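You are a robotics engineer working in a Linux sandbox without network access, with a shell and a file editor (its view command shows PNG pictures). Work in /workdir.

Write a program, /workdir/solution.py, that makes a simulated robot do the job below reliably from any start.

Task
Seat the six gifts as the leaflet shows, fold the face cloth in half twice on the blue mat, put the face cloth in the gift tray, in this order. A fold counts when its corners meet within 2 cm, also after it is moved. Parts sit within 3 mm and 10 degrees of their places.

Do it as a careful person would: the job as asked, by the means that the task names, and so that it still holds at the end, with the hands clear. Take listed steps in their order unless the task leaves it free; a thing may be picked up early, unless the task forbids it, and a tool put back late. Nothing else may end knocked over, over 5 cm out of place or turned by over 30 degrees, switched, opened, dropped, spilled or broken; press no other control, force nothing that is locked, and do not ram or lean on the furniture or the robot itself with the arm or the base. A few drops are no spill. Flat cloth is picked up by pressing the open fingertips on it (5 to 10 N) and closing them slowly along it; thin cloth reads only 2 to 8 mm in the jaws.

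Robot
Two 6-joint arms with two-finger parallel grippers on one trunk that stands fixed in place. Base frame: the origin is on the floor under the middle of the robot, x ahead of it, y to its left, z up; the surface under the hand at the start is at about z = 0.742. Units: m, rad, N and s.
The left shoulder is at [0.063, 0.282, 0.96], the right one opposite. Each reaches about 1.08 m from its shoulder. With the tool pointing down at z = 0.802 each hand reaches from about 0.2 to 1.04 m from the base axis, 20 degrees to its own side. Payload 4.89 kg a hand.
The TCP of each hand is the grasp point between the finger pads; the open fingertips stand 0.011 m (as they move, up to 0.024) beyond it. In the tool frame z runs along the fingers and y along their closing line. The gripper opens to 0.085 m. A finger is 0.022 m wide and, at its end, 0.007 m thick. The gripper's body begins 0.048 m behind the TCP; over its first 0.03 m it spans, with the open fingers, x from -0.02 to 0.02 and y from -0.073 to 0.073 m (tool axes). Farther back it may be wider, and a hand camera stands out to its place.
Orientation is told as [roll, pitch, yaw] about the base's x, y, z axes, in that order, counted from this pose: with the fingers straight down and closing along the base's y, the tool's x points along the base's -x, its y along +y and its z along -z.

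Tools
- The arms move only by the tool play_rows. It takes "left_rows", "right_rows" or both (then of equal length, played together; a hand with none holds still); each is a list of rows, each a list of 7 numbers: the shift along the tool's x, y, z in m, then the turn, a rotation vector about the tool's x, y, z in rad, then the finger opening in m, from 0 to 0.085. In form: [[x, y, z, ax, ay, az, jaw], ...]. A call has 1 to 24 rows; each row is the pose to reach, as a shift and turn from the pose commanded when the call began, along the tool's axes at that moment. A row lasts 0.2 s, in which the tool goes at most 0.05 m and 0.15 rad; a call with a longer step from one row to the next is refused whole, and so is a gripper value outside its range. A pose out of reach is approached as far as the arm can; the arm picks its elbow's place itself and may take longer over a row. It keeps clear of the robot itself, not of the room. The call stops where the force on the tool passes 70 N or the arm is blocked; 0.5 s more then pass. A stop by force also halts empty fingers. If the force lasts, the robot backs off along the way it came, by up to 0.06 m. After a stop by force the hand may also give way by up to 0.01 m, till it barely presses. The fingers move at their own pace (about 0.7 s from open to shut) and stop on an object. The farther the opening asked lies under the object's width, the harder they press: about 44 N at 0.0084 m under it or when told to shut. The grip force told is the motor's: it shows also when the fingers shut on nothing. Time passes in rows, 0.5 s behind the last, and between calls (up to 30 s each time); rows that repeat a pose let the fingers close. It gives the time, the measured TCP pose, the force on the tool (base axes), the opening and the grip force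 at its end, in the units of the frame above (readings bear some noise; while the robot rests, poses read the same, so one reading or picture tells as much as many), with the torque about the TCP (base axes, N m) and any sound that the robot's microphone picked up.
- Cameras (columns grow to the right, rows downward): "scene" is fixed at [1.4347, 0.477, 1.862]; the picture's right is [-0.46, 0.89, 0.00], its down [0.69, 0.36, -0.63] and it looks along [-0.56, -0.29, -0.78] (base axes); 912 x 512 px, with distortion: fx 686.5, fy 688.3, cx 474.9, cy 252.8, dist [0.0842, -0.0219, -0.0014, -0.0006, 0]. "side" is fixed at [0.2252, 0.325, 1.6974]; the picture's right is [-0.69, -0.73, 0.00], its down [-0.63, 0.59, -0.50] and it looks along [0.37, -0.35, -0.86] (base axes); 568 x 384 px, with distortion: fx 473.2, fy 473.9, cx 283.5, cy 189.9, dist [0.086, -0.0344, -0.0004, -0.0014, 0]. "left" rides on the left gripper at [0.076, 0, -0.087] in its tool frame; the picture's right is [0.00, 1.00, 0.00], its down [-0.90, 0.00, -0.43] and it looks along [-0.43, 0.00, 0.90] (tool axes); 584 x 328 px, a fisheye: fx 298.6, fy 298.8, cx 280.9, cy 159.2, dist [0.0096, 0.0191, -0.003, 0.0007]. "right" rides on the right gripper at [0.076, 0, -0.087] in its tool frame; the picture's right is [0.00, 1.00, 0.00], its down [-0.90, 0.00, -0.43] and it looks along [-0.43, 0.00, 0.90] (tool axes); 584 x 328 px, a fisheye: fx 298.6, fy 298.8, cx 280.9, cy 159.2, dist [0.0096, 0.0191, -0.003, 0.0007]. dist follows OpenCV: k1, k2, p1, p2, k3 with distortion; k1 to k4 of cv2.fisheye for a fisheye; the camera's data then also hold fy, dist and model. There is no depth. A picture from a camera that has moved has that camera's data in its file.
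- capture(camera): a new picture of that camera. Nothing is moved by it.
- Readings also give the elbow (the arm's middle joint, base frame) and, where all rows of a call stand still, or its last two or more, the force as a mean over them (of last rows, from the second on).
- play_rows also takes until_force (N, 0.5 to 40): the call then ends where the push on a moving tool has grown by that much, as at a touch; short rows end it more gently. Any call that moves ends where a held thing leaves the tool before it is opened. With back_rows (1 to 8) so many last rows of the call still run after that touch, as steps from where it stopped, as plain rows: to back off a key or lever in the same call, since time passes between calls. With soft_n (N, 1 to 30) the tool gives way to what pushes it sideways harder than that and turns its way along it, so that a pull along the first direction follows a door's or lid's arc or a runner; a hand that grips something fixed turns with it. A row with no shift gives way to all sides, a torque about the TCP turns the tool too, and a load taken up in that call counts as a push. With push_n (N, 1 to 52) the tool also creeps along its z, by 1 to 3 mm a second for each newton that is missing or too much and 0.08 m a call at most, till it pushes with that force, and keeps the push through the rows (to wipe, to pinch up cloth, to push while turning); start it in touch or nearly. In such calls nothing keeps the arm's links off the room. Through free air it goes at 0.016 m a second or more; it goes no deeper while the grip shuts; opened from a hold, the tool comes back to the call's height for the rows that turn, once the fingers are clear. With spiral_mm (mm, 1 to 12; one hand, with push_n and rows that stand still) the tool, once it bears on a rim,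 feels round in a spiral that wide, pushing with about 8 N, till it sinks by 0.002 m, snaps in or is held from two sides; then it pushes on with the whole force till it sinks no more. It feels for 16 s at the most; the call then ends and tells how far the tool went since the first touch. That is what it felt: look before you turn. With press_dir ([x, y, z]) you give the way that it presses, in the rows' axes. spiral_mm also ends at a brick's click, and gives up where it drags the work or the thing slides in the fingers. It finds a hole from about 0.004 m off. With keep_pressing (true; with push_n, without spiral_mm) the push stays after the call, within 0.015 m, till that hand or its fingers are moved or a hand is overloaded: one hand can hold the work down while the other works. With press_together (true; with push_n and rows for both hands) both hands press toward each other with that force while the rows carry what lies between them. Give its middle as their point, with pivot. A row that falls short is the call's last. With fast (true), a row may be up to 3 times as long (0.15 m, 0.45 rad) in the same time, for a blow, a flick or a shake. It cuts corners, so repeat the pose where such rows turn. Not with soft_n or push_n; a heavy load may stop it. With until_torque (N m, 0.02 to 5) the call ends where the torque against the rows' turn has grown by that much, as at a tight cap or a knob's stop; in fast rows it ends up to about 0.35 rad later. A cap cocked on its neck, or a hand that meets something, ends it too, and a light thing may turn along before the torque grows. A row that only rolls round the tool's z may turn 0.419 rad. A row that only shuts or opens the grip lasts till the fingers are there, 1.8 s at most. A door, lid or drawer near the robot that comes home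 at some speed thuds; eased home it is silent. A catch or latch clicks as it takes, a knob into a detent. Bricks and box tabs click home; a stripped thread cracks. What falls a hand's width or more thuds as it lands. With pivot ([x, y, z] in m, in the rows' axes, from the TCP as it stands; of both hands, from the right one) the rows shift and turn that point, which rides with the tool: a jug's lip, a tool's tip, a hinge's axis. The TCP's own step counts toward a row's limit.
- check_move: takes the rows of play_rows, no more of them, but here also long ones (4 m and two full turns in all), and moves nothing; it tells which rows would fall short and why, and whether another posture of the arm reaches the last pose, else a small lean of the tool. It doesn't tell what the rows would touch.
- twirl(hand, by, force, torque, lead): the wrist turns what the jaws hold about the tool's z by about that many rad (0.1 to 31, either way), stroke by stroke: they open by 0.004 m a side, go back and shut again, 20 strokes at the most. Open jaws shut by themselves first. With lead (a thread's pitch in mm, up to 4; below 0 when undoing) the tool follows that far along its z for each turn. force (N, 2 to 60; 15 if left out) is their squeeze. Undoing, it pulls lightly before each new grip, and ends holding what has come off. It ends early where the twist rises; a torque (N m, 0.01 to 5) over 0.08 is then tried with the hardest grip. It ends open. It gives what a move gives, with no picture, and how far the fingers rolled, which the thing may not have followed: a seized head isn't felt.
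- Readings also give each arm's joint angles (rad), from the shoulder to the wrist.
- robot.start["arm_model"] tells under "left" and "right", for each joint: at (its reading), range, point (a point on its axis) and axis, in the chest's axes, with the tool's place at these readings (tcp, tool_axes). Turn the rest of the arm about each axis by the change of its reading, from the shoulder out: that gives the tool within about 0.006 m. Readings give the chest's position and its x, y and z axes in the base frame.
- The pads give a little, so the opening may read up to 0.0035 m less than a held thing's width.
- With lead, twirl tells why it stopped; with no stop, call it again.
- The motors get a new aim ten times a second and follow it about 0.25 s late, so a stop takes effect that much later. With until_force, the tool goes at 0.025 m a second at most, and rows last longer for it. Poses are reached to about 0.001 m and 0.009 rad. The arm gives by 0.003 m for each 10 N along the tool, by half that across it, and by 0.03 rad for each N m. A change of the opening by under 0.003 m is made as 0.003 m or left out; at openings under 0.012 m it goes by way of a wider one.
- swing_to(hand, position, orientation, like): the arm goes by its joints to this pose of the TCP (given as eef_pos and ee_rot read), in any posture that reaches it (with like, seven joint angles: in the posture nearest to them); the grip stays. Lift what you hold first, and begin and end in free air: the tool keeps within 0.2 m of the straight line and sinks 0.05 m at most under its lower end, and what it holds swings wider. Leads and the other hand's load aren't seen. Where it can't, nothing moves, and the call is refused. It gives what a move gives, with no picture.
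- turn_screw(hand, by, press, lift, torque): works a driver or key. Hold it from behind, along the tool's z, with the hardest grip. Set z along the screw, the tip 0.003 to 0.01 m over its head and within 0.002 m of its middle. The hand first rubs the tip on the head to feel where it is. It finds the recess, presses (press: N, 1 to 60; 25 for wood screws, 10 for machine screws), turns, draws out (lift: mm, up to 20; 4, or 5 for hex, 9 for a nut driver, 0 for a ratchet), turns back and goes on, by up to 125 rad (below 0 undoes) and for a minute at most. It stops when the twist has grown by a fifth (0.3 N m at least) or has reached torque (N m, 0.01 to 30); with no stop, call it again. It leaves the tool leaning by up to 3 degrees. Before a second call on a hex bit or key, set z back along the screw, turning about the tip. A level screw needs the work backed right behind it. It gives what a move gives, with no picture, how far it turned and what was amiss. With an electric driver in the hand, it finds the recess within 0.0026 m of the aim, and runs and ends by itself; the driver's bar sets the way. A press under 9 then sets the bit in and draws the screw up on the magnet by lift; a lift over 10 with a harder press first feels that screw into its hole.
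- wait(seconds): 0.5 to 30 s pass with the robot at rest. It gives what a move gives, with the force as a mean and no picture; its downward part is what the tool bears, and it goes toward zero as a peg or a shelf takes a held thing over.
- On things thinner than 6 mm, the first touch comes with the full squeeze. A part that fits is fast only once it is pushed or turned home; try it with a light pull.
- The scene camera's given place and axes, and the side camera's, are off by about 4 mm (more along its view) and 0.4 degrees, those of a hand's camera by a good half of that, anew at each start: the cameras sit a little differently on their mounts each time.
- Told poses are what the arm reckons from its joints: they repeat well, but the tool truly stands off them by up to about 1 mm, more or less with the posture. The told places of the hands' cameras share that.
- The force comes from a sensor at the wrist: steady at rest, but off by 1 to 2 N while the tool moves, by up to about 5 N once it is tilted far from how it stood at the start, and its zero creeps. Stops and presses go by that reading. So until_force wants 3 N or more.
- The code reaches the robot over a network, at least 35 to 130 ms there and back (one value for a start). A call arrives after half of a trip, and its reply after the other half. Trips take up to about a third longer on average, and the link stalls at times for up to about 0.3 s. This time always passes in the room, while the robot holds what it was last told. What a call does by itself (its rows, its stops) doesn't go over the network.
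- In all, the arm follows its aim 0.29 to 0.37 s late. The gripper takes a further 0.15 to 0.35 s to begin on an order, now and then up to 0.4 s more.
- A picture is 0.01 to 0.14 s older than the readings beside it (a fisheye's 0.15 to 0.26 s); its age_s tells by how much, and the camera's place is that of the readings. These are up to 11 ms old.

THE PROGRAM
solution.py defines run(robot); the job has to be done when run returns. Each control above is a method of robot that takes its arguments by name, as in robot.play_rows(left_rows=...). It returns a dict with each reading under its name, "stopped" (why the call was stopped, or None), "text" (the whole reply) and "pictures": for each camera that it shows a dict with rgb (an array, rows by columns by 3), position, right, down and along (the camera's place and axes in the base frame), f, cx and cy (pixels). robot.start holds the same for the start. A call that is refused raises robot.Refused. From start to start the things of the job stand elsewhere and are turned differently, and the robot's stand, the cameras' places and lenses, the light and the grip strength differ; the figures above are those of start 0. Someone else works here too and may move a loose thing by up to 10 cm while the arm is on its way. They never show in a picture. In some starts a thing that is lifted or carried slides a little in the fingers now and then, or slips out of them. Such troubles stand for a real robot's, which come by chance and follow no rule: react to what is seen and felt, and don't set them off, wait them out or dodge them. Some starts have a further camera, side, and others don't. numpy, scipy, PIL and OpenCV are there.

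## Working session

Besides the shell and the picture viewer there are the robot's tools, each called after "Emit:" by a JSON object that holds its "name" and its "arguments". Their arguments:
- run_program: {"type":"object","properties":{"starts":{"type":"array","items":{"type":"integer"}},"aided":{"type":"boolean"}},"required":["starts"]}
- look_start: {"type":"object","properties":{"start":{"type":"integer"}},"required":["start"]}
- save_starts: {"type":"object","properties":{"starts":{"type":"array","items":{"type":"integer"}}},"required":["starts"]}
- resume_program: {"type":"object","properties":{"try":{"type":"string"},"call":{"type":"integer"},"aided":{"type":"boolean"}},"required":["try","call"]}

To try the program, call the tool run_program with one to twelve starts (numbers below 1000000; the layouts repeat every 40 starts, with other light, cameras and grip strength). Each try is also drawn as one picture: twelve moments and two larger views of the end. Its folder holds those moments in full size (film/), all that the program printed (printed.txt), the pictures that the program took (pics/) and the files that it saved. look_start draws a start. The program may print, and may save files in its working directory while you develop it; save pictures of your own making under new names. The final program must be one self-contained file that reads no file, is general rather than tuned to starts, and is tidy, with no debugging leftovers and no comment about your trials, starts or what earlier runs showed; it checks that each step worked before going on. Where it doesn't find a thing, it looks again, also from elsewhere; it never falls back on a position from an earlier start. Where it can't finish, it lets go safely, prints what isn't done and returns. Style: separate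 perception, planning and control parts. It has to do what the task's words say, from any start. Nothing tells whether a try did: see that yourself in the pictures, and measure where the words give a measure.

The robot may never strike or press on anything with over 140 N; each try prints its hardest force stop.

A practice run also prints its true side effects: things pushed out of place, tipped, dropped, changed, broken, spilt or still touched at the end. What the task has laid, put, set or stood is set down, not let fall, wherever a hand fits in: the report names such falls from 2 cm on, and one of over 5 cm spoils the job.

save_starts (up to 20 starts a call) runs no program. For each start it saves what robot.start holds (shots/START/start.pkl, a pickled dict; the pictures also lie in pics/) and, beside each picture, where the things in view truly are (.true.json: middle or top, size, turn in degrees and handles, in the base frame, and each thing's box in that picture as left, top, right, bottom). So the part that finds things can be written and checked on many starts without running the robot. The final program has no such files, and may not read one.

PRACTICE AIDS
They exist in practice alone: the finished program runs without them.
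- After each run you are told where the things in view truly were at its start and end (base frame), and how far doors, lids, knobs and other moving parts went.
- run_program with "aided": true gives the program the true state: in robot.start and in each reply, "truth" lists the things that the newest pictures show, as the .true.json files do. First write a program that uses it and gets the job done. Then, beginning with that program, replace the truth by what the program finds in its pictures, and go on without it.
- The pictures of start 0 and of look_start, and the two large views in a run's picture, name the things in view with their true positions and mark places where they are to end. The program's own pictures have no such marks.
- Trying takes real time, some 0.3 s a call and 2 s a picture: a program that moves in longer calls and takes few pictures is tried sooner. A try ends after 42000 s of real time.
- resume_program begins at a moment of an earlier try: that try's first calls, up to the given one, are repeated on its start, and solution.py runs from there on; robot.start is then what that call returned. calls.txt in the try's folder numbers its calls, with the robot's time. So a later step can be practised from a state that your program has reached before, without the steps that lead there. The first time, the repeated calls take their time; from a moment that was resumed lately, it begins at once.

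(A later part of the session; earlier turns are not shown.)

```bash
cd /workdir && sed -n 1,330p src/60_control.py
```

```text
# ======================================================================================
# Control
# ======================================================================================


class Setback(Exception):
    """A move did not go as planned; the step has to look again and start over."""


class Slip(Setback):
    """A held thing has left the fingers."""


def persist(arms, step, tries, failure):
    """Do a step, letting go and starting it over after each setback."""
    last = None
    for _ in range(tries):
        try:
            return step()
        except Setback as setback:
            last = setback
            arms.let_go()
    raise Unfinished(f"{failure} ({last})")


class Arms:
    """Moves the two hands and keeps their latest readings."""

    def __init__(self, robot, bench):
        self.robot, self.bench, self.readings = robot, bench, robot.start
        self.openings = {hand: min(OPEN, max(0.0, self.width(hand))) for hand in HANDS}

    def width(self, hand):
        return self.readings[hand + "_width"]

    def holds(self, hand):
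        return self.readings[hand + "_grip_force"] > 3 and self.width(hand) > 0.002

    def force(self, hand):
        return np.array(self.readings[hand + "_ft_force"])

    def pose(self, hand):
        roll, pitch, yaw = self.readings[hand + "_ee_rot"]
        return Pose(np.array(self.readings[hand + "_eef_pos"]), tool_axes(yaw, pitch, roll),
                    self.openings[hand])

    def poses(self):
        return {hand: self.pose(hand) for hand in HANDS}

    def is_at(self, hand, goal):
        now = self.pose(hand)
        return norm(now.position - goal.position) < 0.012 and turn_between(now, goal) < 0.08

    def play(self, paths, **options):
        """Play one pose a row for each hand; tells whether a touch that was asked for ended it."""
        for first in range(0, len(next(iter(paths.values()))), 24):
            rows = {}
            for hand, path in paths.items():
                now = self.pose(hand)
                rows[hand + "_rows"] = [np.concatenate([
                    (pose.position - now.position) @ now.axes,
                    Rotation.from_matrix(now.axes.T @ pose.axes).as_rotvec(),
                    [np.clip(pose.opening, 0, OPEN)]]).tolist() for pose in path[first:first + 24]]
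            try:
                self.readings = self.robot.play_rows(**rows, **options)
            except self.robot.Refused as refusal:
                raise Setback(f"a move was refused: {refusal}") from refusal
            self.openings.update({hand: rows[hand + "_rows"][-1][6] for hand in paths})
            stopped = self.readings["stopped"]
            if stopped and ("spiral_mm" in options or "as was asked" in stopped):
                return True
            if stopped:
                raise (Slip if "left the tool" in stopped else Setback)(stopped)
        if "out of reach" in self.readings["text"] and not all(self.is_at(h, p[-1]) for h, p in paths.items()):
            raise Setback("a hand fell short")
        return False

    def follow(self, ways, step=0.04, turn=0.13, **options):
        """Lead the hands together along straight lines through their poses."""
        paths = {hand: [self.pose(hand)] for hand in ways}
        for goals in zip(*ways.values()):
            count, excess = 1, np.inf
            while excess > 1:
                share = np.linspace(0, 1, count + 1)
                legs = [sweep(hand, paths[hand][-1], goal, share) for hand, goal in zip(ways, goals)]
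                excess = max(max(norm(a.position - b.position) / step, turn_between(a, b) / turn)
                             for leg in legs for a, b in zip(leg, leg[1:]))
                count = max(count + 1, int(count * excess))
            for hand, leg in zip(ways, legs):
                paths[hand] += leg[1:]
        return self.play({hand: path[1:] + path[-1:] for hand, path in paths.items()}, **options)

    def move(self, hand, *way, **options):
        return self.follow({hand: way}, **options)

    def grip(self, hand, opening):
        """Open or shut the fingers and wait until they are there or hold something."""
        for _ in range(3):
            before = self.width(hand)
            self.play({hand: [self.pose(hand)._replace(opening=opening)] * 2})
            if abs(self.width(hand) - opening) < 0.002 or abs(self.width(hand) - before) < 0.0005:
                return

    def rise(self, hand, z):
        """Lift the fingertips to at least a height, drawing the arm in if it is at full stretch."""
        now = self.pose(hand)
        if tips(now)[2] < z - 0.005:
            goal = shifted(now, UP * (z - tips(now)[2]))
            lacking = max(0.0, 0.01 - posture(hand, goal).slack)
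            self.move(hand, shifted(goal, lacking * unit(ARM_BASE[hand] - goal.position)))

    def travel(self, hand, goal):
        """Go to a pose through free air, sending the other arm to rest if it is in the way."""
        other = HANDS[hand == "left"]
        if self._try_route(hand, goal):
            return
        for resting, stage in ((other, 0), (hand, 0), (other, 0), (other, 1), (other, 2)):
            if self._try_route(resting, rest_pose(resting, stage)) and self._try_route(hand, goal):
                return
        raise Setback(f"the {hand} arm has no free way")

    def clear_way(self, hand, way):
        """Send the other arm to rest if it stands near these poses."""
        other, arms = HANDS[hand == "left"], [posture(hand, pose) for pose in way]

        def gap():
            beside = posture(other, self.pose(other))
            return min(arm_gap(arm, beside) for arm in arms)

        for stage in range(len(REST_PLACES)):
            if gap() < 0.04:
                self._try_route(other, rest_pose(other, stage))
        if gap() < 0.01:
            raise Setback(f"the {other} arm is in the way")

    def clear_view(self, hand, target):
        """Send the other arm to rest if it may hide what this hand is to look at."""
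        other = HANDS[hand == "left"]
        if norm((posture(other, self.pose(other)).centres - target)[:, :2]).min() < 0.28:
            self._try_route(other, rest_pose(other))

    def _try_route(self, hand, goal):
        other = HANDS[hand == "left"]
        beside = posture(other, self.pose(other))
        way = (arm_gap(posture(hand, goal), beside) > 0.01
               and self.bench.route(hand, self.pose(hand), goal, beside))
        if way:
            with suppress(Setback):
                self.move(hand, *way)
        return self.is_at(hand, goal)

    def let_go(self):
        """Set down whatever the hands hold, open them and lift them clear."""
        for hand in HANDS:
            for step in (self._lower, self._open, lambda h: self.rise(h, TABLE + 0.11)):
                with suppress(Setback):
                    step(hand)

    def _lower(self, hand):
        if self.holds(hand):
            now = self.pose(hand)
            self.move(hand, shifted(now, UP * min(0.0, TABLE + 0.012 - tips(now)[2])),
                      step=0.005, until_force=5)

    def _open(self, hand):
        self.grip(hand, np.clip(self.width(hand) + 0.007, 0.03, OPEN))

    def rest(self, hand):
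        if norm(self.pose(hand).position - rest_pose(hand).position) > 0.02:
            self.travel(hand, rest_pose(hand))


class Eyes:
    """Takes pictures, moving a hand where that is needed, and keeps the bench up to date."""

    def __init__(self, robot, arms, bench):
        self.robot, self.arms, self.bench = robot, arms, bench
        self.fixed = [name for name in robot.start["pictures"] if name not in HANDS] or ["scene"]
        self.balances, self.mounts = {}, {}

    def view(self, camera, picture=None):
        if picture is None:
            time.sleep(0.3)  # pictures lag, so the arm has to have been still for a moment
            picture = self.robot.capture(camera=camera)["pictures"][camera]
        view = View(picture, self.balances.get(camera), self.mounts.get(camera),
                    self.arms.width(camera) if camera in HANDS else None)
        self.balances[camera] = view.balance
        return view

    def look_at(self, target, distance, hands=HANDS, yaws=ALL_YAWS, raised=0.0):
        plan = plan_look(self.bench, hands, target, distance, yaws, raised, self.arms.poses())
        if plan is None:
            return None
        try:
            self.arms.travel(*plan)
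        except Setback:
            return None
        return self.view(plan[0])

    def look_around(self):
        """Views of the mat from one place after another."""
        for camera in self.fixed:
            yield self.view(camera)
        for spot in ((0, 0), (-0.22, 0), (0.22, 0), (-0.1, 0.15), (-0.1, -0.15)):
            view = self.look_at(at_height(to_world(self.bench.mat, spot), TABLE), 0.42)
            if view:
                yield view

    def peer(self, targets, place):
        """A view of some points with a hand's camera at a place, or None."""
        plan = plan_peer(self.bench, targets, place, self.arms.poses())
        with suppress(Setback):
            if plan:
                self.arms.travel(*plan)
                return self.view(plan[0])
        return None

    def circle(self, point):
        """Slanted views of a point from up to four sides."""
        targets = point + at_height(disc(0.06)[::12])
        nearest = heading(min((base - point for base in ARM_BASE.values()), key=norm))
        tries = ((self.peer(targets, point + at_height(out * direction(nearest + side), 0.18))
                  for out in (0.15, 0.1, 0.05)) for side in (2.3, 0.8, -0.8, -2.3))
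        return list(filter(None, (next(filter(None, views), None) for views in tries)))

    def survey(self):
        """Find the mat, the leaflet and the tray; gives the views that were used."""
        bench = self.bench
        views = [self.view(*item) for item in self.robot.start["pictures"].items()]
        bench.mat = find_mat(views) if views else None
        if bench.mat is None:
            for hand in HANDS:
                self.arms.rise(hand, rest_pose(hand).position[2])
                views.append(self.view(hand))
                self.arms.rest(hand)
            views += [self.view(camera) for camera in self.fixed]
            bench.mat = find_mat(views)
        if bench.mat is None:
            raise Unfinished("the blue mat was not found")
        for hand in HANDS:
            self.arms.rise(hand, TABLE + LEAFLET_HEIGHT + 0.04)
        overview = self.look_at(at_height(bench.mat, TABLE), 0.46)
        views += [overview] if overview else []
        bench.leaflet_sides = (leaflet_side(views, bench.mat),)
        self.find_tray(views)
        return views

    def find_tray(self, views=(), may_move=True):
        mat, earlier = self.bench.mat, self.bench.tray if self.mounts else None
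        found = [find_tray(view, mat, earlier) for view in views]
        further = (find_tray(view, mat, earlier) for view in (self.look_around() if may_move else ()))
        for score, pose in itertools.chain(sorted(found, key=lambda f: -f[0]), further):
            if score > 0.4:
                self.bench.tray = pose
                return
        raise Setback("the gift tray was not found")

    def track_tray(self, view):
        """Update the tray from a close view; tells whether it could be measured exactly."""
        bench = self.bench
        pose = measure_tray(view, bench.tray)
        if pose is None:
            score, rough = find_tray(view, bench.mat, bench.tray if self.mounts else None)
            pose = measure_tray(view, rough) if score > 0.25 else None
        if pose is not None:
            bench.tray = pose
        return pose is not None

    def view_insert(self, hands, turn, distance):
        """A view of the insert from one side, in which the tray has been measured."""
        target = at_height(to_world(self.bench.tray, box(*INSERT).mean(0)), INSERT_TOP)
        yaws = heading(target - ARM_BASE[hands[0]]) + turn + np.array([-0.3, 0.0, 0.3])
        view = self.look_at(target, distance, hands, yaws)
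        if view and not self.track_tray(view):
            self.find_tray()
            raise Setback("the tray is not where it was")
        return view

    def views_of_insert(self, hand, sides):
        views = []
        for turn, distance in sides:
            before = self.bench.tray
            view = self.view_insert([hand], turn, distance)
            if views and norm(before[:2] - self.bench.tray[:2]) > (0.004 if hand in self.mounts else 0.016):
                raise Setback("the tray has moved")
            views += [view] if view else []
        return views

    def calibrate(self, hand):
        """Find how a hand's camera sits on its mount, from views of the insert from all sides."""
        if hand in self.mounts:
            return
        views = self.views_of_insert(hand, ((0.0, 0.3), (-1.7, 0.2), (1.7, 0.2)))
        self.mounts[hand] = np.zeros(6)
        if len(views) > 1:
            shots = [shot for view in views for shot in tray_shots(view, self.bench.tray)]
            self.bench.tray, self.mounts[hand], _ = fit_edges(
                shots, self.bench.tray, (0.014, 0.006, 0.002), fit_mount=True)

    def check_gifts(self):
        """Look at the insert from two sides and keep as seated only the gifts that show so."""
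        hand = min(self.mounts or HANDS, key=lambda h: norm(ARM_BASE[h][:2] - self.bench.tray[:2]))
        views = self.views_of_insert(hand, ((-1.2, 0.2), (1.2, 0.2)))
        views += self.views_of_insert(hand, ((0.0, 0.2),)) if len(views) < 2 else []
        self.bench.seated = {gift for gift in GIFTS if sits_in(views, gift, self.bench.pocket(gift))}
        for gift in self.bench.seated:
            self.bench.loose.pop(gift, None)

    def find_gifts(self, views):
        """Note where the gifts stand, as far as these views or further ones show them."""
        chart, tray = Chart(self.bench.mat, MAT + (0.16, 0.04), 0.002), self.bench.tray
        views, further = list(views), self.look_around()
        for gift in GIFTS:
            found = [spot_gift(view, gift, chart, tray) for view in views]
            while max(score for score, _ in found) < (0.55 if gift.period else 0.72):
                views += itertools.islice(further, 1)
                if len(views) == len(found):
                    break
                found.append(spot_gift(views[-1], gift, chart, tray))
            score, spot = max(found, key=lambda f: f[0])
            if score > 0.3:
                self.bench.loose[gift] = spot

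    def likely_places(self, gift):
        """Where a gift may lie, by views of the whole mat; the likeliest place first."""
        views, chart = list(self.look_around()), Chart(self.bench.mat, MAT + (0.3, 0.2), 0.002)
        ground = self.bench.ground(chart, gift)
        untried = self.bench.leaflet_sides[0] * to_local(chart.pose, chart.points)[..., 1] < MAT[1] / 2
        for _ in range(4):
            _, lie = find_lie(views, gift, chart, ground, untried)
```

```bash
cd /workdir && sed -n 331,610p src/60_control.py
```

```text
            yield lie.centre
            untried *= norm(chart.points - lie.centre[:2]) > 0.04

    def find_lie(self, gift, places=()):
        """How a gift lies, seen from all sides; it is looked for at the places and then all over."""
        doubtful = [(0.33, None)]
        for place in itertools.chain(places, self.likely_places(gift)):
            score, lie = self.lie_near(gift, place)
            if score > 0.36 and norm((lie.centre - place)[:2]) > 0.025:
                score, lie = self.lie_near(gift, lie.centre)
            if score > 0.52:
                return lie
            doubtful.append((score, lie))
        _, lie = max(doubtful, key=lambda f: f[0])
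        if lie is None:
            raise Setback(f"the {gift.name} was not found")
        return lie

    def lie_near(self, gift, place):
        views, chart = self.circle(place), Chart((*place[:2], 0.0), (0.18, 0.18), 0.001)
        if len(views) < 2:
            return 0.0, None
        score, lie = find_lie(views, gift, chart, self.bench.ground(chart, gift), norm(chart.points - place[:2]) < 0.06)
        partly_hidden = box_distance(self.bench.tray, TRAY, lie.centre) < -0.015
        return score + 0.11 * partly_hidden, lie

    def find_cloth(self, z=TABLE + 0.004, distance=0.48):
        """The cloth, its outline taken to be at a height, from a hand's view that shows all of it."""
        bench = self.bench
        guesses = [bench.cloth.mean(0)] if len(bench.cloth) else []
        guesses += [to_world(bench.mat, (x, 0)) for x in (0.0, 0.2, -0.2)]
        cloth = None
        for count in range(5):
            target = at_height(guesses[0], z)
            hands = sorted(HANDS, key=lambda h: (h not in self.mounts, norm(ARM_BASE[h] - target)))
            for hand in hands[::-1] if count == 3 else hands:
                self.arms.clear_view(hand, target)
                view = self.look_at(target, distance + 0.03 * min(count, 2), [hand], raised=0.14)
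                if view:
                    break
            shown = view or self.view(self.fixed[0])
            outline, whole = cloth_outline(shown, bench.mat, z)
            if outline is None:
                guesses.append(guesses.pop(0))
                continue
            bench.cloth, guesses[0] = outline[::10], outline.mean(0)
            cloth = describe_cloth(shown, outline, z)
            if whole and view:
                self.track_tray(view)
                break
        if cloth is None:
            raise Unfinished("the face cloth was not found")
        return cloth

    def find_folded(self, expected, layers):
        """The folded cloth and its corners, in the order of those expected."""
        cloth = self.find_cloth(TABLE + 0.004 * layers, 0.36)
        quad = fitted_quad(cloth.outline, expected)
        if quad is None:
            raise Setback("a fold went wrong")
        return cloth, quad

    def hems_at(self, quad, k, layers):
        """The hems at one corner of the cloth, measured from straight above."""
        corner = at_height(quad[k], TABLE + 0.005 * layers)
        inward = bisector(quad, k)
        targets = corner + at_height(turned([(-0.015, -0.015), (0.055, 0), (0, 0.055)], inward - np.pi / 4))
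        home = unit(min((base - corner for base in ARM_BASE.values()), key=norm)[:2])
        for height, aside in ((0.155, 0.0), (0.2, 0.0), (0.18, 0.04), (0.2, 0.09)):
            view = self.peer(targets, corner + at_height(aside * home, height))
            hems = view and measure_corner(view, corner, inward)
            if hems:
                return hems
        raise Setback("a corner of the face cloth could not be measured")

    def gift_near(self, view, gift, point, span=0.24):
        """The exact spot of a gift that lies near a point in a close view, or None."""
        score, spot = spot_gift(view, gift, Chart((*point[:2], 0.0), (span, span), 0.0015),
                                self.bench.tray)
        return measure_gift(view, gift, spot) if score > 0.45 else None


class GiftPacker:
    """Seats the gifts in the insert, one after the other."""

    def __init__(self, arms, eyes, bench):
        self.arms, self.eyes, self.bench = arms, eyes, bench
        self.random = np.random.default_rng(0)

    def seat_all(self):
        for _ in range(3):
            for gift in GIFTS:
                if gift not in self.bench.seated:
                    persist(self.arms, lambda: self.seat(gift), 10, f"the {gift.name} is not seated")
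            persist(self.arms, self.eyes.check_gifts, 3, "the gifts could not be checked")
            if len(self.bench.seated) == len(GIFTS):
                return
        raise Unfinished("not seated: " + ", ".join(g.name for g in GIFTS if g not in self.bench.seated))

    def seat(self, gift):
        if gift not in self.bench.loose:
            self.recover(gift)
        if gift in self.bench.seated:
            return None
        for _ in range(3):
            plan, stage = self.approach(gift)
            origin = self.bench.loose[gift]
            hang = self.pick_up(gift, plan)
            if stage is None:
                return self.insert(gift, plan, hang, origin)
            self.put_aside(gift, plan, hang, stage)
        raise Setback(f"the {gift.name} cannot be brought to its pocket")

    def recover(self, gift):
        """Find a gift that has gone astray and, unless it is seated, stand it where a hand can take it."""
        bench = self.bench
        for hand in HANDS:
            self.eyes.calibrate(hand)
        self.eyes.view_insert(HANDS, 0.0, 0.3)
        places = [at_height(bench.pocket(gift).pose, TRAY_RIM)]
        for _ in range(6):
            lie = self.eyes.find_lie(gift, places)
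            if stands_at(gift, lie, bench.pocket(gift)):
                return bench.seated.add(gift)
            if ready_to_seat(bench, gift, lie, self.arms.poses()):
                return bench.loose.update({gift: standing_spot(lie)})
            plan = plan_turning(bench, gift, lie, self.arms.poses(), self.chance)
            places = [self.turn_over(gift, *plan) if plan else self.coax(gift, lie)]
        raise Setback(f"the {gift.name} could not be stood upright")

    def chance(self):
        return self.random.normal(0, 0.1)

    def turn_over(self, gift, grip, way, end, after):
        """Take a gift as it lies and set it down at a free place; gives where it is then."""
        arms, hand = self.arms, grip.hand
        arms.clear_way(hand, [grip.grasp, *way, end])
        arms.travel(hand, shifted(grip.grasp, HOVER * way_out(grip.grasp))._replace(opening=grip.opening))
        self.take(gift, hand, grip.grasp)
        way = [pose._replace(opening=arms.openings[hand]) for pose in (*way, end)]
        arms.move(hand, *way[:-1], step=0.016, turn=0.1)
        self.lower(hand, way[-1])
        self.release(hand, 0.016)
        return after.centre

    def coax(self, gift, lie):
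        """Draw a gift out into the open with the shut fingertips on its top; gives where it is then."""
        plan = plan_coaxing(self.bench, gift, lie, self.chance)
        if plan is None:
            raise Setback(f"no hand reaches the {gift.name}")
        arms, (hand, pose, shift) = self.arms, plan
        arms.clear_way(hand, [pose, shifted(pose, shift)])
        arms.travel(hand, shifted(pose, UP * HOVER))
        self.lower(hand, pose)
        arms.move(hand, shifted(arms.pose(hand), shift), step=0.002, push_n=6)
        arms.move(hand, shifted(arms.pose(hand), UP * HOVER))
        return lie.centre + shift

    def plan(self, gift):
        """A transfer to the pocket, or else to a stage from which the other hand can take over."""
        bench, now, favoured = self.bench, self.arms.poses(), self.eyes.mounts
        spot = bench.loose[gift]
        plan = plan_transfer(bench, gift, spot, bench.pocket(gift), now, favoured)
        if plan:
            return plan, None
        stage = plan_staging(bench, gift, spot, now, favoured)
        if stage is None:
            del bench.loose[gift]
            raise Setback(f"no hand can take the {gift.name}")
        return plan_transfer(bench, gift, spot, stage, now, favoured), stage

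    def approach(self, gift):
        """Hover over a gift until a close view shows it right under the hand."""
        for _ in range(4):
            plan, stage = self.plan(gift)
            self.eyes.calibrate(plan.hand)
            expected = self.bench.loose.pop(gift)
            grasp = gift_grasp(gift, expected, plan.yaw, plan.pitch)
            self.arms.travel(plan.hand, shifted(grasp, UP * HOVER)._replace(
                opening=min(OPEN, grasp.opening + plan.spread)))
            spot = self.eyes.gift_near(self.eyes.view(plan.hand), gift, expected.pose)
            if spot is None:
                raise Setback(f"the {gift.name} is not where it was")
            twist = wrap(spot.pose[2] - expected.pose[2], gift.period) if gift.period else 0.0
            spot.pose[2] = expected.pose[2] + twist
            self.bench.loose[gift] = spot
            if norm(spot.pose[:2] - expected.pose[:2]) < 0.008 and abs(twist) < 0.12:
                return plan, stage
        raise Setback(f"the {gift.name} could not be measured")

    def take(self, gift, hand, grasp):
        """Go down from above a gift and grip it."""
        arms = self.arms
        spread = grasp._replace(opening=arms.openings[hand])
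        arms.clear_way(hand, [spread])
        arms.move(hand, shifted(spread, way_out(grasp) * (0.028 + 0.02 * abs(grasp.axes[2, 0]))))
        if arms.move(hand, spread, step=0.005, until_force=8):
            if norm(arms.pose(hand).position - grasp.position) > 0.003:
                raise Setback("a finger met something")
            arms.move(hand, shifted(arms.pose(hand), UP * 0.002))
        arms.grip(hand, grasp.opening - 0.0055)
        if not arms.holds(hand) or arms.width(hand) > grasp.opening + 0.003:
            raise Setback(f"the {gift.name} is not in the fingers")

    def pick_up(self, gift, plan):
        """Grip a gift that stands upright; gives how far its foot hangs below the TCP."""
        spot = self.bench.loose.pop(gift)
        self.take(gift, plan.hand, gift_grasp(gift, spot, plan.yaw, plan.pitch))
        return self.arms.pose(plan.hand).position[2] - spot.foot

    def held_at(self, gift, plan, hang, goal):
        """The hand's pose that has the held gift standing at a spot."""
        end = gift_grasp(gift, goal, plan.yaw + plan.turn, plan.pitch)
        return Pose(at_height(end.position, goal.foot + hang), end.axes, self.arms.openings[plan.hand])

    def carry(self, gift, plan, hang, goal):
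        arms, hand, end = self.arms, plan.hand, self.held_at(gift, plan, hang, goal)
        if self.bench.margin(hand, end) < -0.005:
            raise Setback("the place is out of this hand's reach")
        way = carry_way(self.bench, gift, hand, arms.pose(hand), end, hang)
        arms.clear_way(hand, way)
        arms.move(hand, *way, step=0.016, turn=0.1)

    def lower(self, hand, end):
        """Go down until the held gift touches; gives how far above the end pose that was."""
        arms = self.arms
        above = shifted(end, UP * (arms.pose(hand).position[2] - end.position[2]))
        arms.move(hand, above, shifted(end, UP * min(0.02, above.position[2] - end.position[2])), step=0.012)
        arms.move(hand, shifted(end, -UP * 0.01), step=0.002, until_force=5)
        return arms.pose(hand).position[2] - end.position[2]

    def release(self, hand, spread=0.007):
        self.arms.grip(hand, min(OPEN, self.arms.width(hand) + spread))
        self.arms.move(hand, shifted(self.arms.pose(hand), UP * HOVER))

    def put_aside(self, gift, plan, hang, spot):
        self.carry(gift, plan, hang, spot)
        self.lower(plan.hand, self.held_at(gift, plan, hang, spot))
        self.release(plan.hand)
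        self.bench.loose[gift] = spot

    def insert(self, gift, plan, hang, origin):
        """Set the held gift into its pocket, and see that it sits there."""
        arms, hand = self.arms, plan.hand
        try:
            self.hover(gift, plan, hang)
        except Setback:
            if arms.holds(hand):
                self.put_aside(gift, plan._replace(turn=0.0), hang, origin)
                self.eyes.find_tray()
            raise
        if self.lower(hand, self.held_at(gift, plan, hang, self.bench.pocket(gift))) > 0.0065:
            arms.play({hand: [arms.pose(hand)] * 3}, push_n=7, spiral_mm=4)
        self.release(hand)
        arms.grip(hand, OPEN)
        view = self.eyes.view(hand)
        self.eyes.track_tray(view)
        if not sits_in([view], gift, self.bench.pocket(gift)):
            raise Setback(f"the {gift.name} did not go into its pocket")
        self.bench.seated.add(gift)

    def hover(self, gift, plan, hang):
        """Carry the gift on until a close view shows its pocket right under it."""
        for _ in range(4):
            aim = self.bench.pocket(gift)
            self.carry(gift, plan, hang, aim)
            if not self.eyes.track_tray(self.eyes.view(plan.hand)):
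                self.eyes.find_tray([self.eyes.view(camera) for camera in self.eyes.fixed], False)
            elif norm(self.bench.pocket(gift).pose[:2] - aim.pose[:2]) < 0.008:
                return
        raise Setback("the pocket could not be measured")
```

```bash
cd /workdir && cat src/65_control_cloth.py; cat exp/dbg.py
```

```text
class ClothHands:
    """Does strokes on the cloth."""

    def __init__(self, arms, eyes):
        self.arms, self.eyes = arms, eyes

    def handle(self, plan, cloth, pace=0.03):
        if plan is None:
            raise Setback("no hand reaches the face cloth")
        self.get_ready(plan, cloth)
        take = plan.poses("take")
        grips = {"pinch": self.pinch, "grope": self.grope, "scoop": self.scoop, "touch": self.touch}
        for kind, grip in grips.items():
            poses = {hand: take[hand] for hand, stroke in plan.strokes.items() if stroke.grip == kind}
            if poses:
                grip(poses)
        if all(stroke.lift for stroke in plan.strokes.values()):
            self.lead(plan.poses("lift"), pace)
            plan = self.pull_taut(plan) if len(take) == 2 else plan
        self.lead(plan.poses("lead"), pace)
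        leave = plan.poses("leave")
        self.arms.follow({hand: poses[:1] for hand, poses in leave.items()}, step=0.003, turn=0.05)
        self.arms.follow({hand: poses[1:] for hand, poses in leave.items()}, step=0.01)
        for hand in leave:
            self.arms.rise(hand, CLOTH_HOVER)

    def get_ready(self, plan, cloth):
        """Bring the hands to the start of their strokes, and see that the cloth still lies as it did."""
        ways = plan.poses("take", "lift", "lead", "leave")
        goals = {hand: way[0] for hand, way in ways.items()}
        for hand in goals if len(goals) == 1 else ():
            self.arms.clear_way(hand, ways[hand])
        for hand in (*goals, *goals):
            if not self.arms.is_at(hand, goals[hand]):
                self.arms.travel(hand, goals[hand])
        if not all(self.arms.is_at(*goal) for goal in goals.items()):
            raise Setback("the arms are in each other's way")
        hand = next(iter(goals))
        if not lies_as_before(self.eyes.view(hand), cloth.outline, goals[hand].position):
            raise Setback("the face cloth has moved")

    def pinch(self, take):
        """Press the open fingertips on the cloth and close them along it."""
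        self.arms.follow({hand: [shifted(poses[1], UP * 0.02)] for hand, poses in take.items()}, step=0.02)
        self.arms.follow({hand: poses[1:2] for hand, poses in take.items()}, step=0.004, until_force=6)
        paths = {}
        for hand, poses in take.items():
            now, slide = self.arms.pose(hand), at_height(tips(poses[2]) - tips(poses[1]))
            paths[hand] = [Pose(now.position + t * slide, now.axes, PINCH * (1 - t))
                           for t in np.clip(np.arange(-3, 8) / 6, 0, 1)]
        self.arms.play(paths, push_n=7)
        self.expect_cloth(take)

    def touch(self, take):
        self.arms.follow({hand: [shifted(poses[1], UP * 0.012)] for hand, poses in take.items()}, step=0.02)
        self.arms.follow({hand: poses[1:2] for hand, poses in take.items()}, step=0.003)

    def scoop(self, take):
        """Set the open fingertips down across a hem and close them along the cloth."""
        self.touch(take)
        self.close(take)

    def grope(self, take):
        """Scoop where it is not known how thick the cloth lies."""
        raised = {}
        for hand, poses in take.items():
            self.arms.move(hand, shifted(poses[1], UP * 0.025), step=0.02)
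            touched = self.arms.move(hand, poses[1], step=0.004, until_force=10)
            rise = touched * (self.arms.pose(hand).position - poses[1].position) * UP
            raised[hand] = [shifted(pose, rise) for pose in poses]
        self.close(raised)

    def close(self, take):
        self.arms.play({hand: poses[2:] + poses[-1:] * 3 for hand, poses in take.items()})
        self.expect_cloth(take)

    def expect_cloth(self, hands):
        if min(self.arms.width(hand) for hand in hands) < 0.002:
            raise Setback("the fingers did not get the face cloth")

    def lead(self, ways, pace):
        """Lead the cloth along; if it slips from one of two hands, the other still brings it down."""
        try:
            self.arms.follow(ways, step=pace)
        except Slip:
            hand = next(filter(self.arms.holds, ways), None)
            if hand is None:
                raise
            passed = norm(np.array([pose.position for pose in ways[hand]]) - self.arms.pose(hand).position).argmin()
            self.arms.follow({hand: way[passed:] for hand, way in ways.items()}, step=pace)

    def pull_taut(self, plan):
        """Part the hands until the hem between them is straight; gives the plan for that width."""
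        def apart(poses):
            return norm(np.subtract(*map(tips, poses)))

        ends = {hand: poses[:1] for hand, poses in plan.poses("lead").items()}
        limits = apart(self.arms.poses().values()), apart(sum(ends.values(), []))
        with suppress(Slip):
            if all(map(self.arms.holds, HANDS)):
                self.arms.follow(ends, step=0.0015, until_force=3.5)
        share = np.interp(apart(self.arms.poses().values()) - 0.008, limits, (0, 1))
        return plan._replace(strokes={hand: narrowed(stroke, share) for hand, stroke in plan.strokes.items()})


class ClothFolder:
    """Spreads the face cloth, folds it twice and lays it in the tray; it starts over if corners miss."""

    def __init__(self, arms, eyes, bench):
        self.arms, self.eyes, self.bench = arms, eyes, bench
        self.hands = ClothHands(arms, eyes)
        self.random = np.random.default_rng(0)
        self.top_corners = []

    def pack(self):
        for hand in HANDS:
            persist(self.arms, lambda: self.eyes.calibrate(hand), 3, "the tray could not be measured")
        persist(self.arms, self.fold_and_stow, 6, "the face cloth does not lie folded in the tray")

    def fold_and_stow(self):
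        self.stow(*self.fold_again(*self.fold_once(*self.spread(*plan_workplaces(self.bench)))))

    def spread(self, workplaces, least):
        """Lay the cloth out until it is flat where it can be folded; gives it and the plan for that."""
        relaid, last = 0, None
        for count in range(20):
            try:
                cloth = self.eyes.find_cloth()
                cloth, self.top_corners = cloth._replace(corners=self.top_corners or cloth.corners), []
                quad = open_square(cloth)
                plan = None if quad is None else plan_relaying(self.bench, quad, workplaces)
                lenience = relaid if plan else 3
                if quad is not None and unevenness(cloth.outline, quad) < 0.009 + 0.003 * lenience:
                    folding = min((plan_folding(self.bench, np.roll(quad, k, 0)) for k in range(4)), key=slant)
                    if slant(folding) < least + 0.35 + 0.5 * lenience:
                        return cloth, folding
                relaid += quad is not None
                plan = plan or plan_unfolding(self.bench, cloth, workplaces, last,
                                              lambda: self.random.normal(0, 0.02 * count))
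                self.hands.handle(plan, cloth)
                self.bench.cloth, last = workplaces[0], plan
            except Setback:
                self.arms.let_go()
        raise Setback("it could not be spread out")

    def align(self, cloth, quad, k, layers, goal):
        """Nudge the top layer's corner to a goal; gives the hems there."""
        hems = self.eyes.hems_at(quad, k, layers)
        for _ in range(3):
            miss = goal(hems) - hems.top
            plan = 0.007 < norm(miss) < 0.035 and plan_nudge(
                self.bench, hems.top + 0.038 * direction(bisector(quad, k)), 1.2 * miss, layers)
            if not plan:
                break
            self.hands.handle(plan, cloth, 0.004)
            hems = self.eyes.hems_at(quad, k, layers)
        return hems

    def expect_meeting(self, quad, *piles):
        """Each pile holds the corners that are to meet at a corner of the quad, with the top one first."""
        gap = max(norm(a - b) for pile in piles for a, b in itertools.combinations(pile, 2))
        if gap > CORNER_GAP:
            self.top_corners = [Corner(pile[0], bisector(quad, k), np.pi / 4, 1.0, True)
                                for k, pile in enumerate(piles)]
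            raise Setback(f"its corners lie {1000 * gap:.0f} mm apart")

    def fold_once(self, cloth, plan):
        """Gives the cloth, the strip that it has become, and both corners at the end that stays down."""
        bottoms = [self.eyes.hems_at(plan.strip, k, 1).outer for k in (0, 1)]
        self.hands.handle(plan.handling, cloth)
        cloth, strip = self.eyes.find_folded(plan.strip, 2)
        lead = LAYER_LEAD * unit(strip[1] - strip[0])
        piles = np.array([[self.align(cloth, strip, k, 2, lambda _: bottom + lead).top, bottom]
                          for k, bottom in enumerate(bottoms)])
        self.expect_meeting(strip, *piles)
        strip[:2] = piles.mean(1) - lead / 2
        return cloth, strip, piles[1]

    def fold_again(self, cloth, strip, lower):
        """Gives the cloth and the stack that it has become."""
        self.hands.handle(best_hand(self.bench, second_fold_stroke(strip)), cloth)
        cloth, stack = self.eyes.find_folded(stack_of(strip), 4)
        along = unit(stack[0] - stack[3])
        goal = lower.mean(0) - along * ((lower[0] - lower[1]) @ along / 2 + 0.002)
        hems = self.align(cloth, stack, 0, 4, lambda _: goal)
        self.expect_meeting(stack, [hems.top, hems.outer, *lower])
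        return cloth, stack + hems.outer - stack[0]

    def stow(self, cloth, stack):
        persist(self.arms, lambda: self.eyes.view_insert(HANDS, 0.0, 0.25), 3, "the tray could not be measured")
        plan = plan_stowing(self.bench, stack)
        self.hands.handle(plan and plan.handling, cloth, 0.012)
        self.bench.cloth = plan.place
        cloth, stack = self.eyes.find_folded(plan.place, 5)
        back = 0.009 * unit(stack[3] - stack[0])
        hems = self.align(cloth, stack, 0, 5, lambda hems: hems.top if norm(hems.outer - hems.top) < 0.018
                          else hems.outer + back)
        self.expect_meeting(stack, [hems.top, hems.outer])
        return cloth, stack, hems


import pickle,functools,traceback
np.set_printoptions(precision=4,suppress=True,linewidth=250)
LOG=open('log.txt','w'); TR={}; ST={'n':0,'t':0}
def log(*a): print(f"[{ST['n']} t{ST['t']:.0f}]",*a,file=LOG,flush=True)
class Spy:
    def __init__(s,r): s.r=r; s.start=r.start; s.Refused=r.Refused; s.note(r.start)
    def note(s,r):
        ST['t']=r.get('time',ST['t'])
        for n in {t['name'] for t in r.get('truth') or []}: TR[n]=[t for t in r['truth'] if t['name']==n]
    def __getattr__(s,n):
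        def f(**k):
            r=getattr(s.r,n)(**k); ST['n']+=1; s.note(r)
            if r.get('stopped') and 'as was asked' not in r['stopped']: log('STOP',r['stopped'])
            if 'sound' in r.get('text','').lower(): log('SOUND',[l for l in r['text'].split('\n') if 'sound' in l.lower()])
            if n=='capture':
                with open('caps.pkl','ab') as o: pickle.dump(dict(n=ST['n'],t=ST['t'],cam=k['camera'],truth=r.get('truth'),width=ST['arms'].readings.get(k['camera']+'_width'),mount=ST['eyes'].mounts.get(k['camera']),mat=ST['eyes'].bench.mat,tray=ST['eyes'].bench.tray,who=[f.name for f in traceback.extract_stack()[-8:-1] if f.name!='g']),o)
            return r
        return f
def after(cls,name,fn=None):
    o=getattr(cls,name) if cls else globals()[name]
    def g(*a,**k):
        try: r=o(*a,**k)
        except (Setback,Unfinished) as e:
            A=ST['arms']; getattr(e,'logged',0) or log(name,'!!',str(e)[:70],*([[(A.width(h),A.readings[h+'_grip_force']) for h in HANDS]] if 'fingers' in str(e) else [l[:5]+l[l.find('('):] for l in A.readings['text'].split('\n') if 'out of reach' in l] if 'short' in str(e) else [])); e.logged=1; raise
        if fn: fn(r,*a,**k)
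        return r
    setattr(cls,name,g) if cls else globals().__setitem__(name,g)
def terr(gift,pose):
    T=TR.get('guest soap' if 'soap' in gift.name else gift.name)
    if not T: return 'no truth'
    t=min(T,key=lambda t:norm(t['centre'][:2]-pose[:2])); return f"err {((pose[:2]-t['centre'][:2])*1000).round(1)} {wrap(np.degrees(pose[2])-t['yaw'],np.degrees(gift.period)) if gift.period else 0:.0f}deg foot {t['foot_top_z'][0]} tilt {t['tilt']}"
after(Arms,'__init__',lambda r,s,*a: ST.update(arms=s)); after(Eyes,'__init__',lambda r,s,*a: ST.update(eyes=s))
after(Eyes,'calibrate',lambda r,s,h: log('mount',h,(s.mounts[h]*1000).round(1),'tray',s.bench.tray,[t['centre'] for t in TR.get('gift tray',[]) if 'centre' in t]))
after(GiftPacker,'approach',lambda r,s,g: log(g.name,r[0].hand,np.round(r[0][1:],3),r[1] or '',terr(g,s.bench.loose[g].pose)))
after(GiftPacker,'seat',lambda r,s,g: log('   seated',terr(g,s.bench.pocket(g).pose))); after(Arms,'travel')
after(GiftPacker,'lower',lambda r,s,h,e: log('   touch %.1f'%(r*1000),s.arms.force(h)))
after(Eyes,'check_gifts',lambda r,s: log('CHECK',len(s.bench.seated),[terr(g,s.bench.pocket(g).pose) for g in GIFTS if g not in s.bench.seated or 'foot 0.766 tilt 0' not in terr(g,s.bench.pocket(g).pose)]))
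after(Arms,'play',lambda r,s,p,**k: 'spiral_mm' in k and log('   spiral',[l[:200] for l in s.readings['text'].split('\n') if ':' not in l[:22] or 'spiral' in l][:2],((s.pose(list(p)[0]).position-list(p.values())[0][0].position)*1000).round(1)))
after(Eyes,'track_tray',lambda r,s,v: r or log('tray lost'))
def own(): return np.array(TR['face cloth'][0]['own_corners'])
def fc(r,s,*a,**k):
    with open('state%d.pkl'%ST['n'],'wb') as o: pickle.dump(dict(mat=s.bench.mat,tray=s.bench.tray,leaf=s.bench.leaflet_sides,mounts=s.mounts,cloth=s.bench.cloth),o)
    if 'face cloth' not in TR: return log('cloth',round(area(r.outline)/CLOTH**2,2))
    K=own(); log('cloth area %.2f true %.2f'%(area(r.outline)/CLOTH**2,TR['face cloth'][0]['lies_open']),'sides',(norm(K-np.roll(K,-1,0))*1000).round().astype(int),'diag',(norm(K[:2]-K[2:])*1000).round().astype(int),'cand',' '.join('%d:%d/%.1f'%(norm(K[:,:2]-c.point).argmin(),norm(K[:,:2]-c.point).min()*1000,c.likeness) for c in r.corners))
after(Eyes,'find_cloth',fc)
EV=open('ev.pkl','ab')
def ev(kind,**k): pickle.dump(dict(kind=kind,n=ST['n'],t=ST['t'],**k),EV); EV.flush()
mm=lambda a:(np.array(a)*1000).round().astype(int)
def gr(nm):
    def f(r,s,S):
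        ST.update(w=[round(s.arms.width(h)*1000,1) for h in S],tk=[tips(S[h][1]) for h in S]); log('   '+nm,[(h[0],round(s.arms.width(h)*1000,1),round(s.arms.readings[h+'_grip_force']),'tilt %.2f'%np.arcsin(abs(S[h][1].axes[2,0]))) for h in S])
    after(ClothHands,nm,f)
for nm in ('pinch','scoop','grope'): gr(nm)
def rdy(r,s,P,o):
    ST.update(f0={h:s.arms.force(h)[2] for h in HANDS},plan=P,K0='face cloth' in TR and own())
    if 'face cloth' in TR: log('   aim',[(h[0],int(norm(own()[:,:2]-k.take[1].point[:2]).argmin()),round(norm(own()[:,:2]-k.take[1].point[:2]).min()*1000)) for h,k in P.strokes.items()])
after(ClothHands,'get_ready',rdy); after(ClothHands,'handle')
after(ClothHands,'touch',lambda r,s,S: ST.update(force=[round(float(s.arms.force(h)[2]-ST['f0'][h]),1) for h in S]))
after(ClothHands,'pull_taut',lambda r,s,p: log('   taut',mm(norm(np.subtract(*map(tips,s.arms.poses().values())))),[round(float(norm(s.arms.force(h)[:2])),1) for h in HANDS],mm([s.arms.width(h) for h in HANDS]),[int(direction(k.lead[0].heading)@(k.lead[1].point-k.lead[0].point)[:2]>0) for k in p.strokes.values()]))
after(None,'unevenness',lambda r,o,q: log('   uneven %.1f'%(r*1000),mm(norm(q-np.roll(q,1,0)))))
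def spr(r,s,w,l):
    if TR:
        K=own()[:,:2]; st=r[1].strip; bm,bs=(int(norm(K-p).argmin()) for p in st[:2]); ST['ord']=[bs,(2*bs-bm)%4,(2*bm-bs)%4,bm]
    log('ORDER',ST.get('ord'),'slant',round(r[1].slant,2),round(l,2)); ev('spread')
after(ClothFolder,'spread',spr)
def KK(): return own()[ST['ord']] if TR and 'ord' in ST else None
def hem(r,s,q,k,l):
    K=KK(); ev('hems',hems=tuple(r),quad=q.copy(),k=k,l=l,K=K)
    if K is None: return log('   hems',l,k,mm(r.top-r.outer))
    u,v=(unit(q[1]-q[0]),q[1]-q[2]) if l<3 else (unit(q[0]-q[3]+q[1]-q[2]),q[0]-q[1]); v=leftward(u)*np.sign(leftward(u)@v); B=np.array([u,v]).T; P=K[:,:2]
    if l==2: log('   F1 corner',k,'lead',mm((P[2-k]-P[3-3*k])@B),'top err',mm((r.top-P[2-k])@B))
    if l>3 and k==0: log('   F2' if l==4 else '   END','u',mm((P-P[0])@u),'v',mm((P-P[0])@v),'z',mm(K[:,2]-TABLE),'top err',mm((r.top-P[3])@B),'outer err',mm(r.outer@B-(P@B).max(0)),'SPREAD %.1f'%(norm(P[:,None]-P).max()*1000))
after(Eyes,'hems_at',hem)
after(Eyes,'find_folded',lambda r,s,e,l: TR and ev({2:'F1',4:'F2',5:'END'}[l],K0=ST['K0'][ST['ord']],K1=KK(),quad=r[1].copy(),exp=e,slant=ST['plan'].slant,depth=dict(SCOOP_DEPTH),inset=dict(SCOOP_INSET),var=ST.get('var'),w=ST['w'],tk=ST['tk'],force=ST['force'],tray=s.bench.tray))
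after(None,'plan_nudge',lambda r,b,p,sh,l: log('   nudge',mm(sh),slant(r)))
for nm in ('fold_once','fold_again','stow'): after(ClothFolder,nm)
_run=run
def run(robot):
    t=time.time()
    try: _run(Spy(robot))
    finally: log('real',round(time.time()-t))
def ln(r,s,g,p):
    T=TR.get('guest soap' if 'soap' in g.name else g.name); c=r[1].centre if r[1] else p
    t=T and min(T,key=lambda t:norm(t['centre']-c)); b=s.bench
    log('  LIE',g.name[:5],'%.2f'%r[0],'at',mm(to_local(b.tray,c)),mm(c[2]-TABLE),'tilt',r[1] and round(np.degrees(np.arccos(np.clip(r[1].axes[2,2],-1,1)))),*(('/',t['tilt'],'err',mm(norm(c-t['centre']))) if t else ()))
    ev('drop',g=GIFTS.index(g),views=(ST.get('n0',0),ST['n1'],ST['n']),true=t,place=p,fit=r[1] and tuple(r[1]),seated=[GIFTS.index(x) for x in b.seated],loose={GIFTS.index(x):tuple(v) for x,v in b.loose.items()})
after(Eyes,'lie_near',ln); _ci=Eyes.circle
def ci(s,p): ST['n1']=ST['n']; return _ci(s,p)
Eyes.circle=ci
def pt(r,*a):
    gr=r and r.grip; r and log('  TURN %s w%.0f+%.0f p%.0f>%.0f r%.0f up%d'%(gr.hand[0],gr.grasp.opening*1e3,(gr.opening-gr.grasp.opening)*1e3,np.degrees(np.arcsin(gr.grasp.axes[2,0])),np.degrees(gr.pitch),np.degrees(np.arcsin(gr.grasp.axes[2,1])),gr.upright))
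after(None,'plan_turning',pt)
after(None,'plan_coaxing',lambda r,*a: log('  COAX',r and mm(r[2]))); after(GiftPacker,'recover')
```

```bash
cd /workdir && cat ed.py; ls t/ runs | head -150; cat t/caps.py t/st.py t/show.py
```

```text
import glob
def _f(a):
    F=[f for f in sorted(glob.glob('/workdir/src/*.py')) if a in open(f).read()]; assert len(F)==1 and open(F[0]).read().count(a)==1,(a,F); return F[0]
def sub(a,b,new):
    p=_f(a); s=open(p).read(); i=s.index(a); j=s.index(b,i+1) if b else len(s); open(p,'w').write(s[:i]+new+s[j:])
def rep(a,b):
    p=_f(a); s=open(p).read(); open(p,'w').write(s.replace(a,b))
runs:
003_start0
004_start0
005_start23
006_start23
007_start23
008_start23
009_start23
010_start23
011_start23
012_start23
013_start23
014_start23
015_start23
016_start23
017_start23
018_start23
020_start13
020_start16
020_start17
020_start25
020_start5
020_start8
021_start41
021_start42
021_start45
021_start48
021_start50
021_start53
021_start56
021_start58
021_start63
021_start65
021_start70
021_start71
022_start41
022_start42
022_start50
022_start58
022_start65
022_start71
023_start65
023_start71
023_start81
023_start83
023_start87
023_start89
024_start83
025_start71
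026_start89
027_start23
028_start65
029_start23
029_start41
029_start5
030_start23
031_start103
031_start104
031_start80
031_start86
031_start88
031_start91
032_start23
033_start23
034_start23
035_start121
035_start122
035_start123
035_start126
035_start129
035_start134
036_start23
037_start23
038_start160
038_start164
038_start166
038_start170
038_start172
038_start179
039_start172
040_start172
041_start172
042_start172
043_start172
044_start172
045_start172
046_start200
046_start202
046_start205
046_start213
046_start227
046_start231
051_start202
051_start222
051_start241
051_start244
051_start255
051_start259
052_start260
052_start263
052_start264
052_start268
052_start269
052_start274
053_start273
053_start276
053_start281
053_start285
053_start290
053_start311
054_start325
054_start332
054_start341
054_start342
054_start345
054_start351
055_start361
055_start362
055_start363
055_start364
055_start366
055_start385
056_start367
056_start369
056_start370
056_start373
056_start376
056_start385

t/:
ba.py
caps.py
cast.py
chk.py
col.py
cv2v.py
d2.py
d3.py
d4.py
d5.py
d6.py
drops.py
ds.py
ev.py
feat.py
fp.py
fplan.py
gap.py
hem.py
hem2.py
import sys,glob,pickle,os
sys.path.insert(0,'/workdir')
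from dev import loadpic,montage
import numpy as np
def caps(d):
    out=[]; f=open(d+'/caps.pkl','rb')
    while True:
        try: out.append(pickle.load(f))
        except EOFError: break
    F=[x for x in sorted(glob.glob(d+'/pics/*.png'),key=lambda x:int(os.path.basename(x).split('_')[0])) if '/000_' not in x]
    return out,F
if __name__=='__main__':
    C,F=caps(sys.argv[1]); print(len(C),len(F))
    for c,f in list(zip(C,F))[int(sys.argv[2]):int(sys.argv[3])]:
        print(c['n'],os.path.basename(f),c['who'][-2],c['tray'],[(t['centre'],t['yaw']) for t in c['truth'] if t['name']=='gift tray' and 'centre' in t])
import sys; sys.path.insert(0,'/workdir/t')
from caps import *; from sol import *; import sol
np.set_printoptions(precision=3,suppress=True,linewidth=200)
def state(r,s,n):
    d='runs/%s_start%s'%(r,s); C,F=caps(d); c,f=[(c,f) for c,f in zip(C,F) if c['n']==n][0]; st=pickle.load(open(d+'/state%d.pkl'%n,'rb'))
    b=Bench(); b.mat,b.tray,b.leaflet_sides,b.cloth=st['mat'],st['tray'],st['leaf'],st['cloth']; b.seated=set(GIFTS)
    v=View(loadpic(f),None,c['mount'],c['width']); ol=cloth_outline(v,b.mat)[0]; return b,describe_cloth(v,ol,TABLE+.004),c
"""python t/show.py W run_start:n,n,.. ...  -> the last capture at or before each call"""
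import sys; sys.path.insert(0,'/workdir/t')
from caps import *; import cv2
W=int(sys.argv[1]); ims=[];names=[]
for a in sys.argv[2:]:
    d,ns=a.split(':'); r,s=d.split('_'); C,F=caps('runs/%s_start%s'%(r,s))
    for n in map(int,ns.split(',')):
        c,f=[(c,f) for c,f in zip(C,F) if c['n']<=n][-1]; ims.append(cv2.resize(cv2.imread(f),(W,W*328//584),interpolation=cv2.INTER_AREA)); names.append('%s:%d'%(s,c['n']))
montage(ims,min(len(ims),1760//W),'v/m0.png',names)
```

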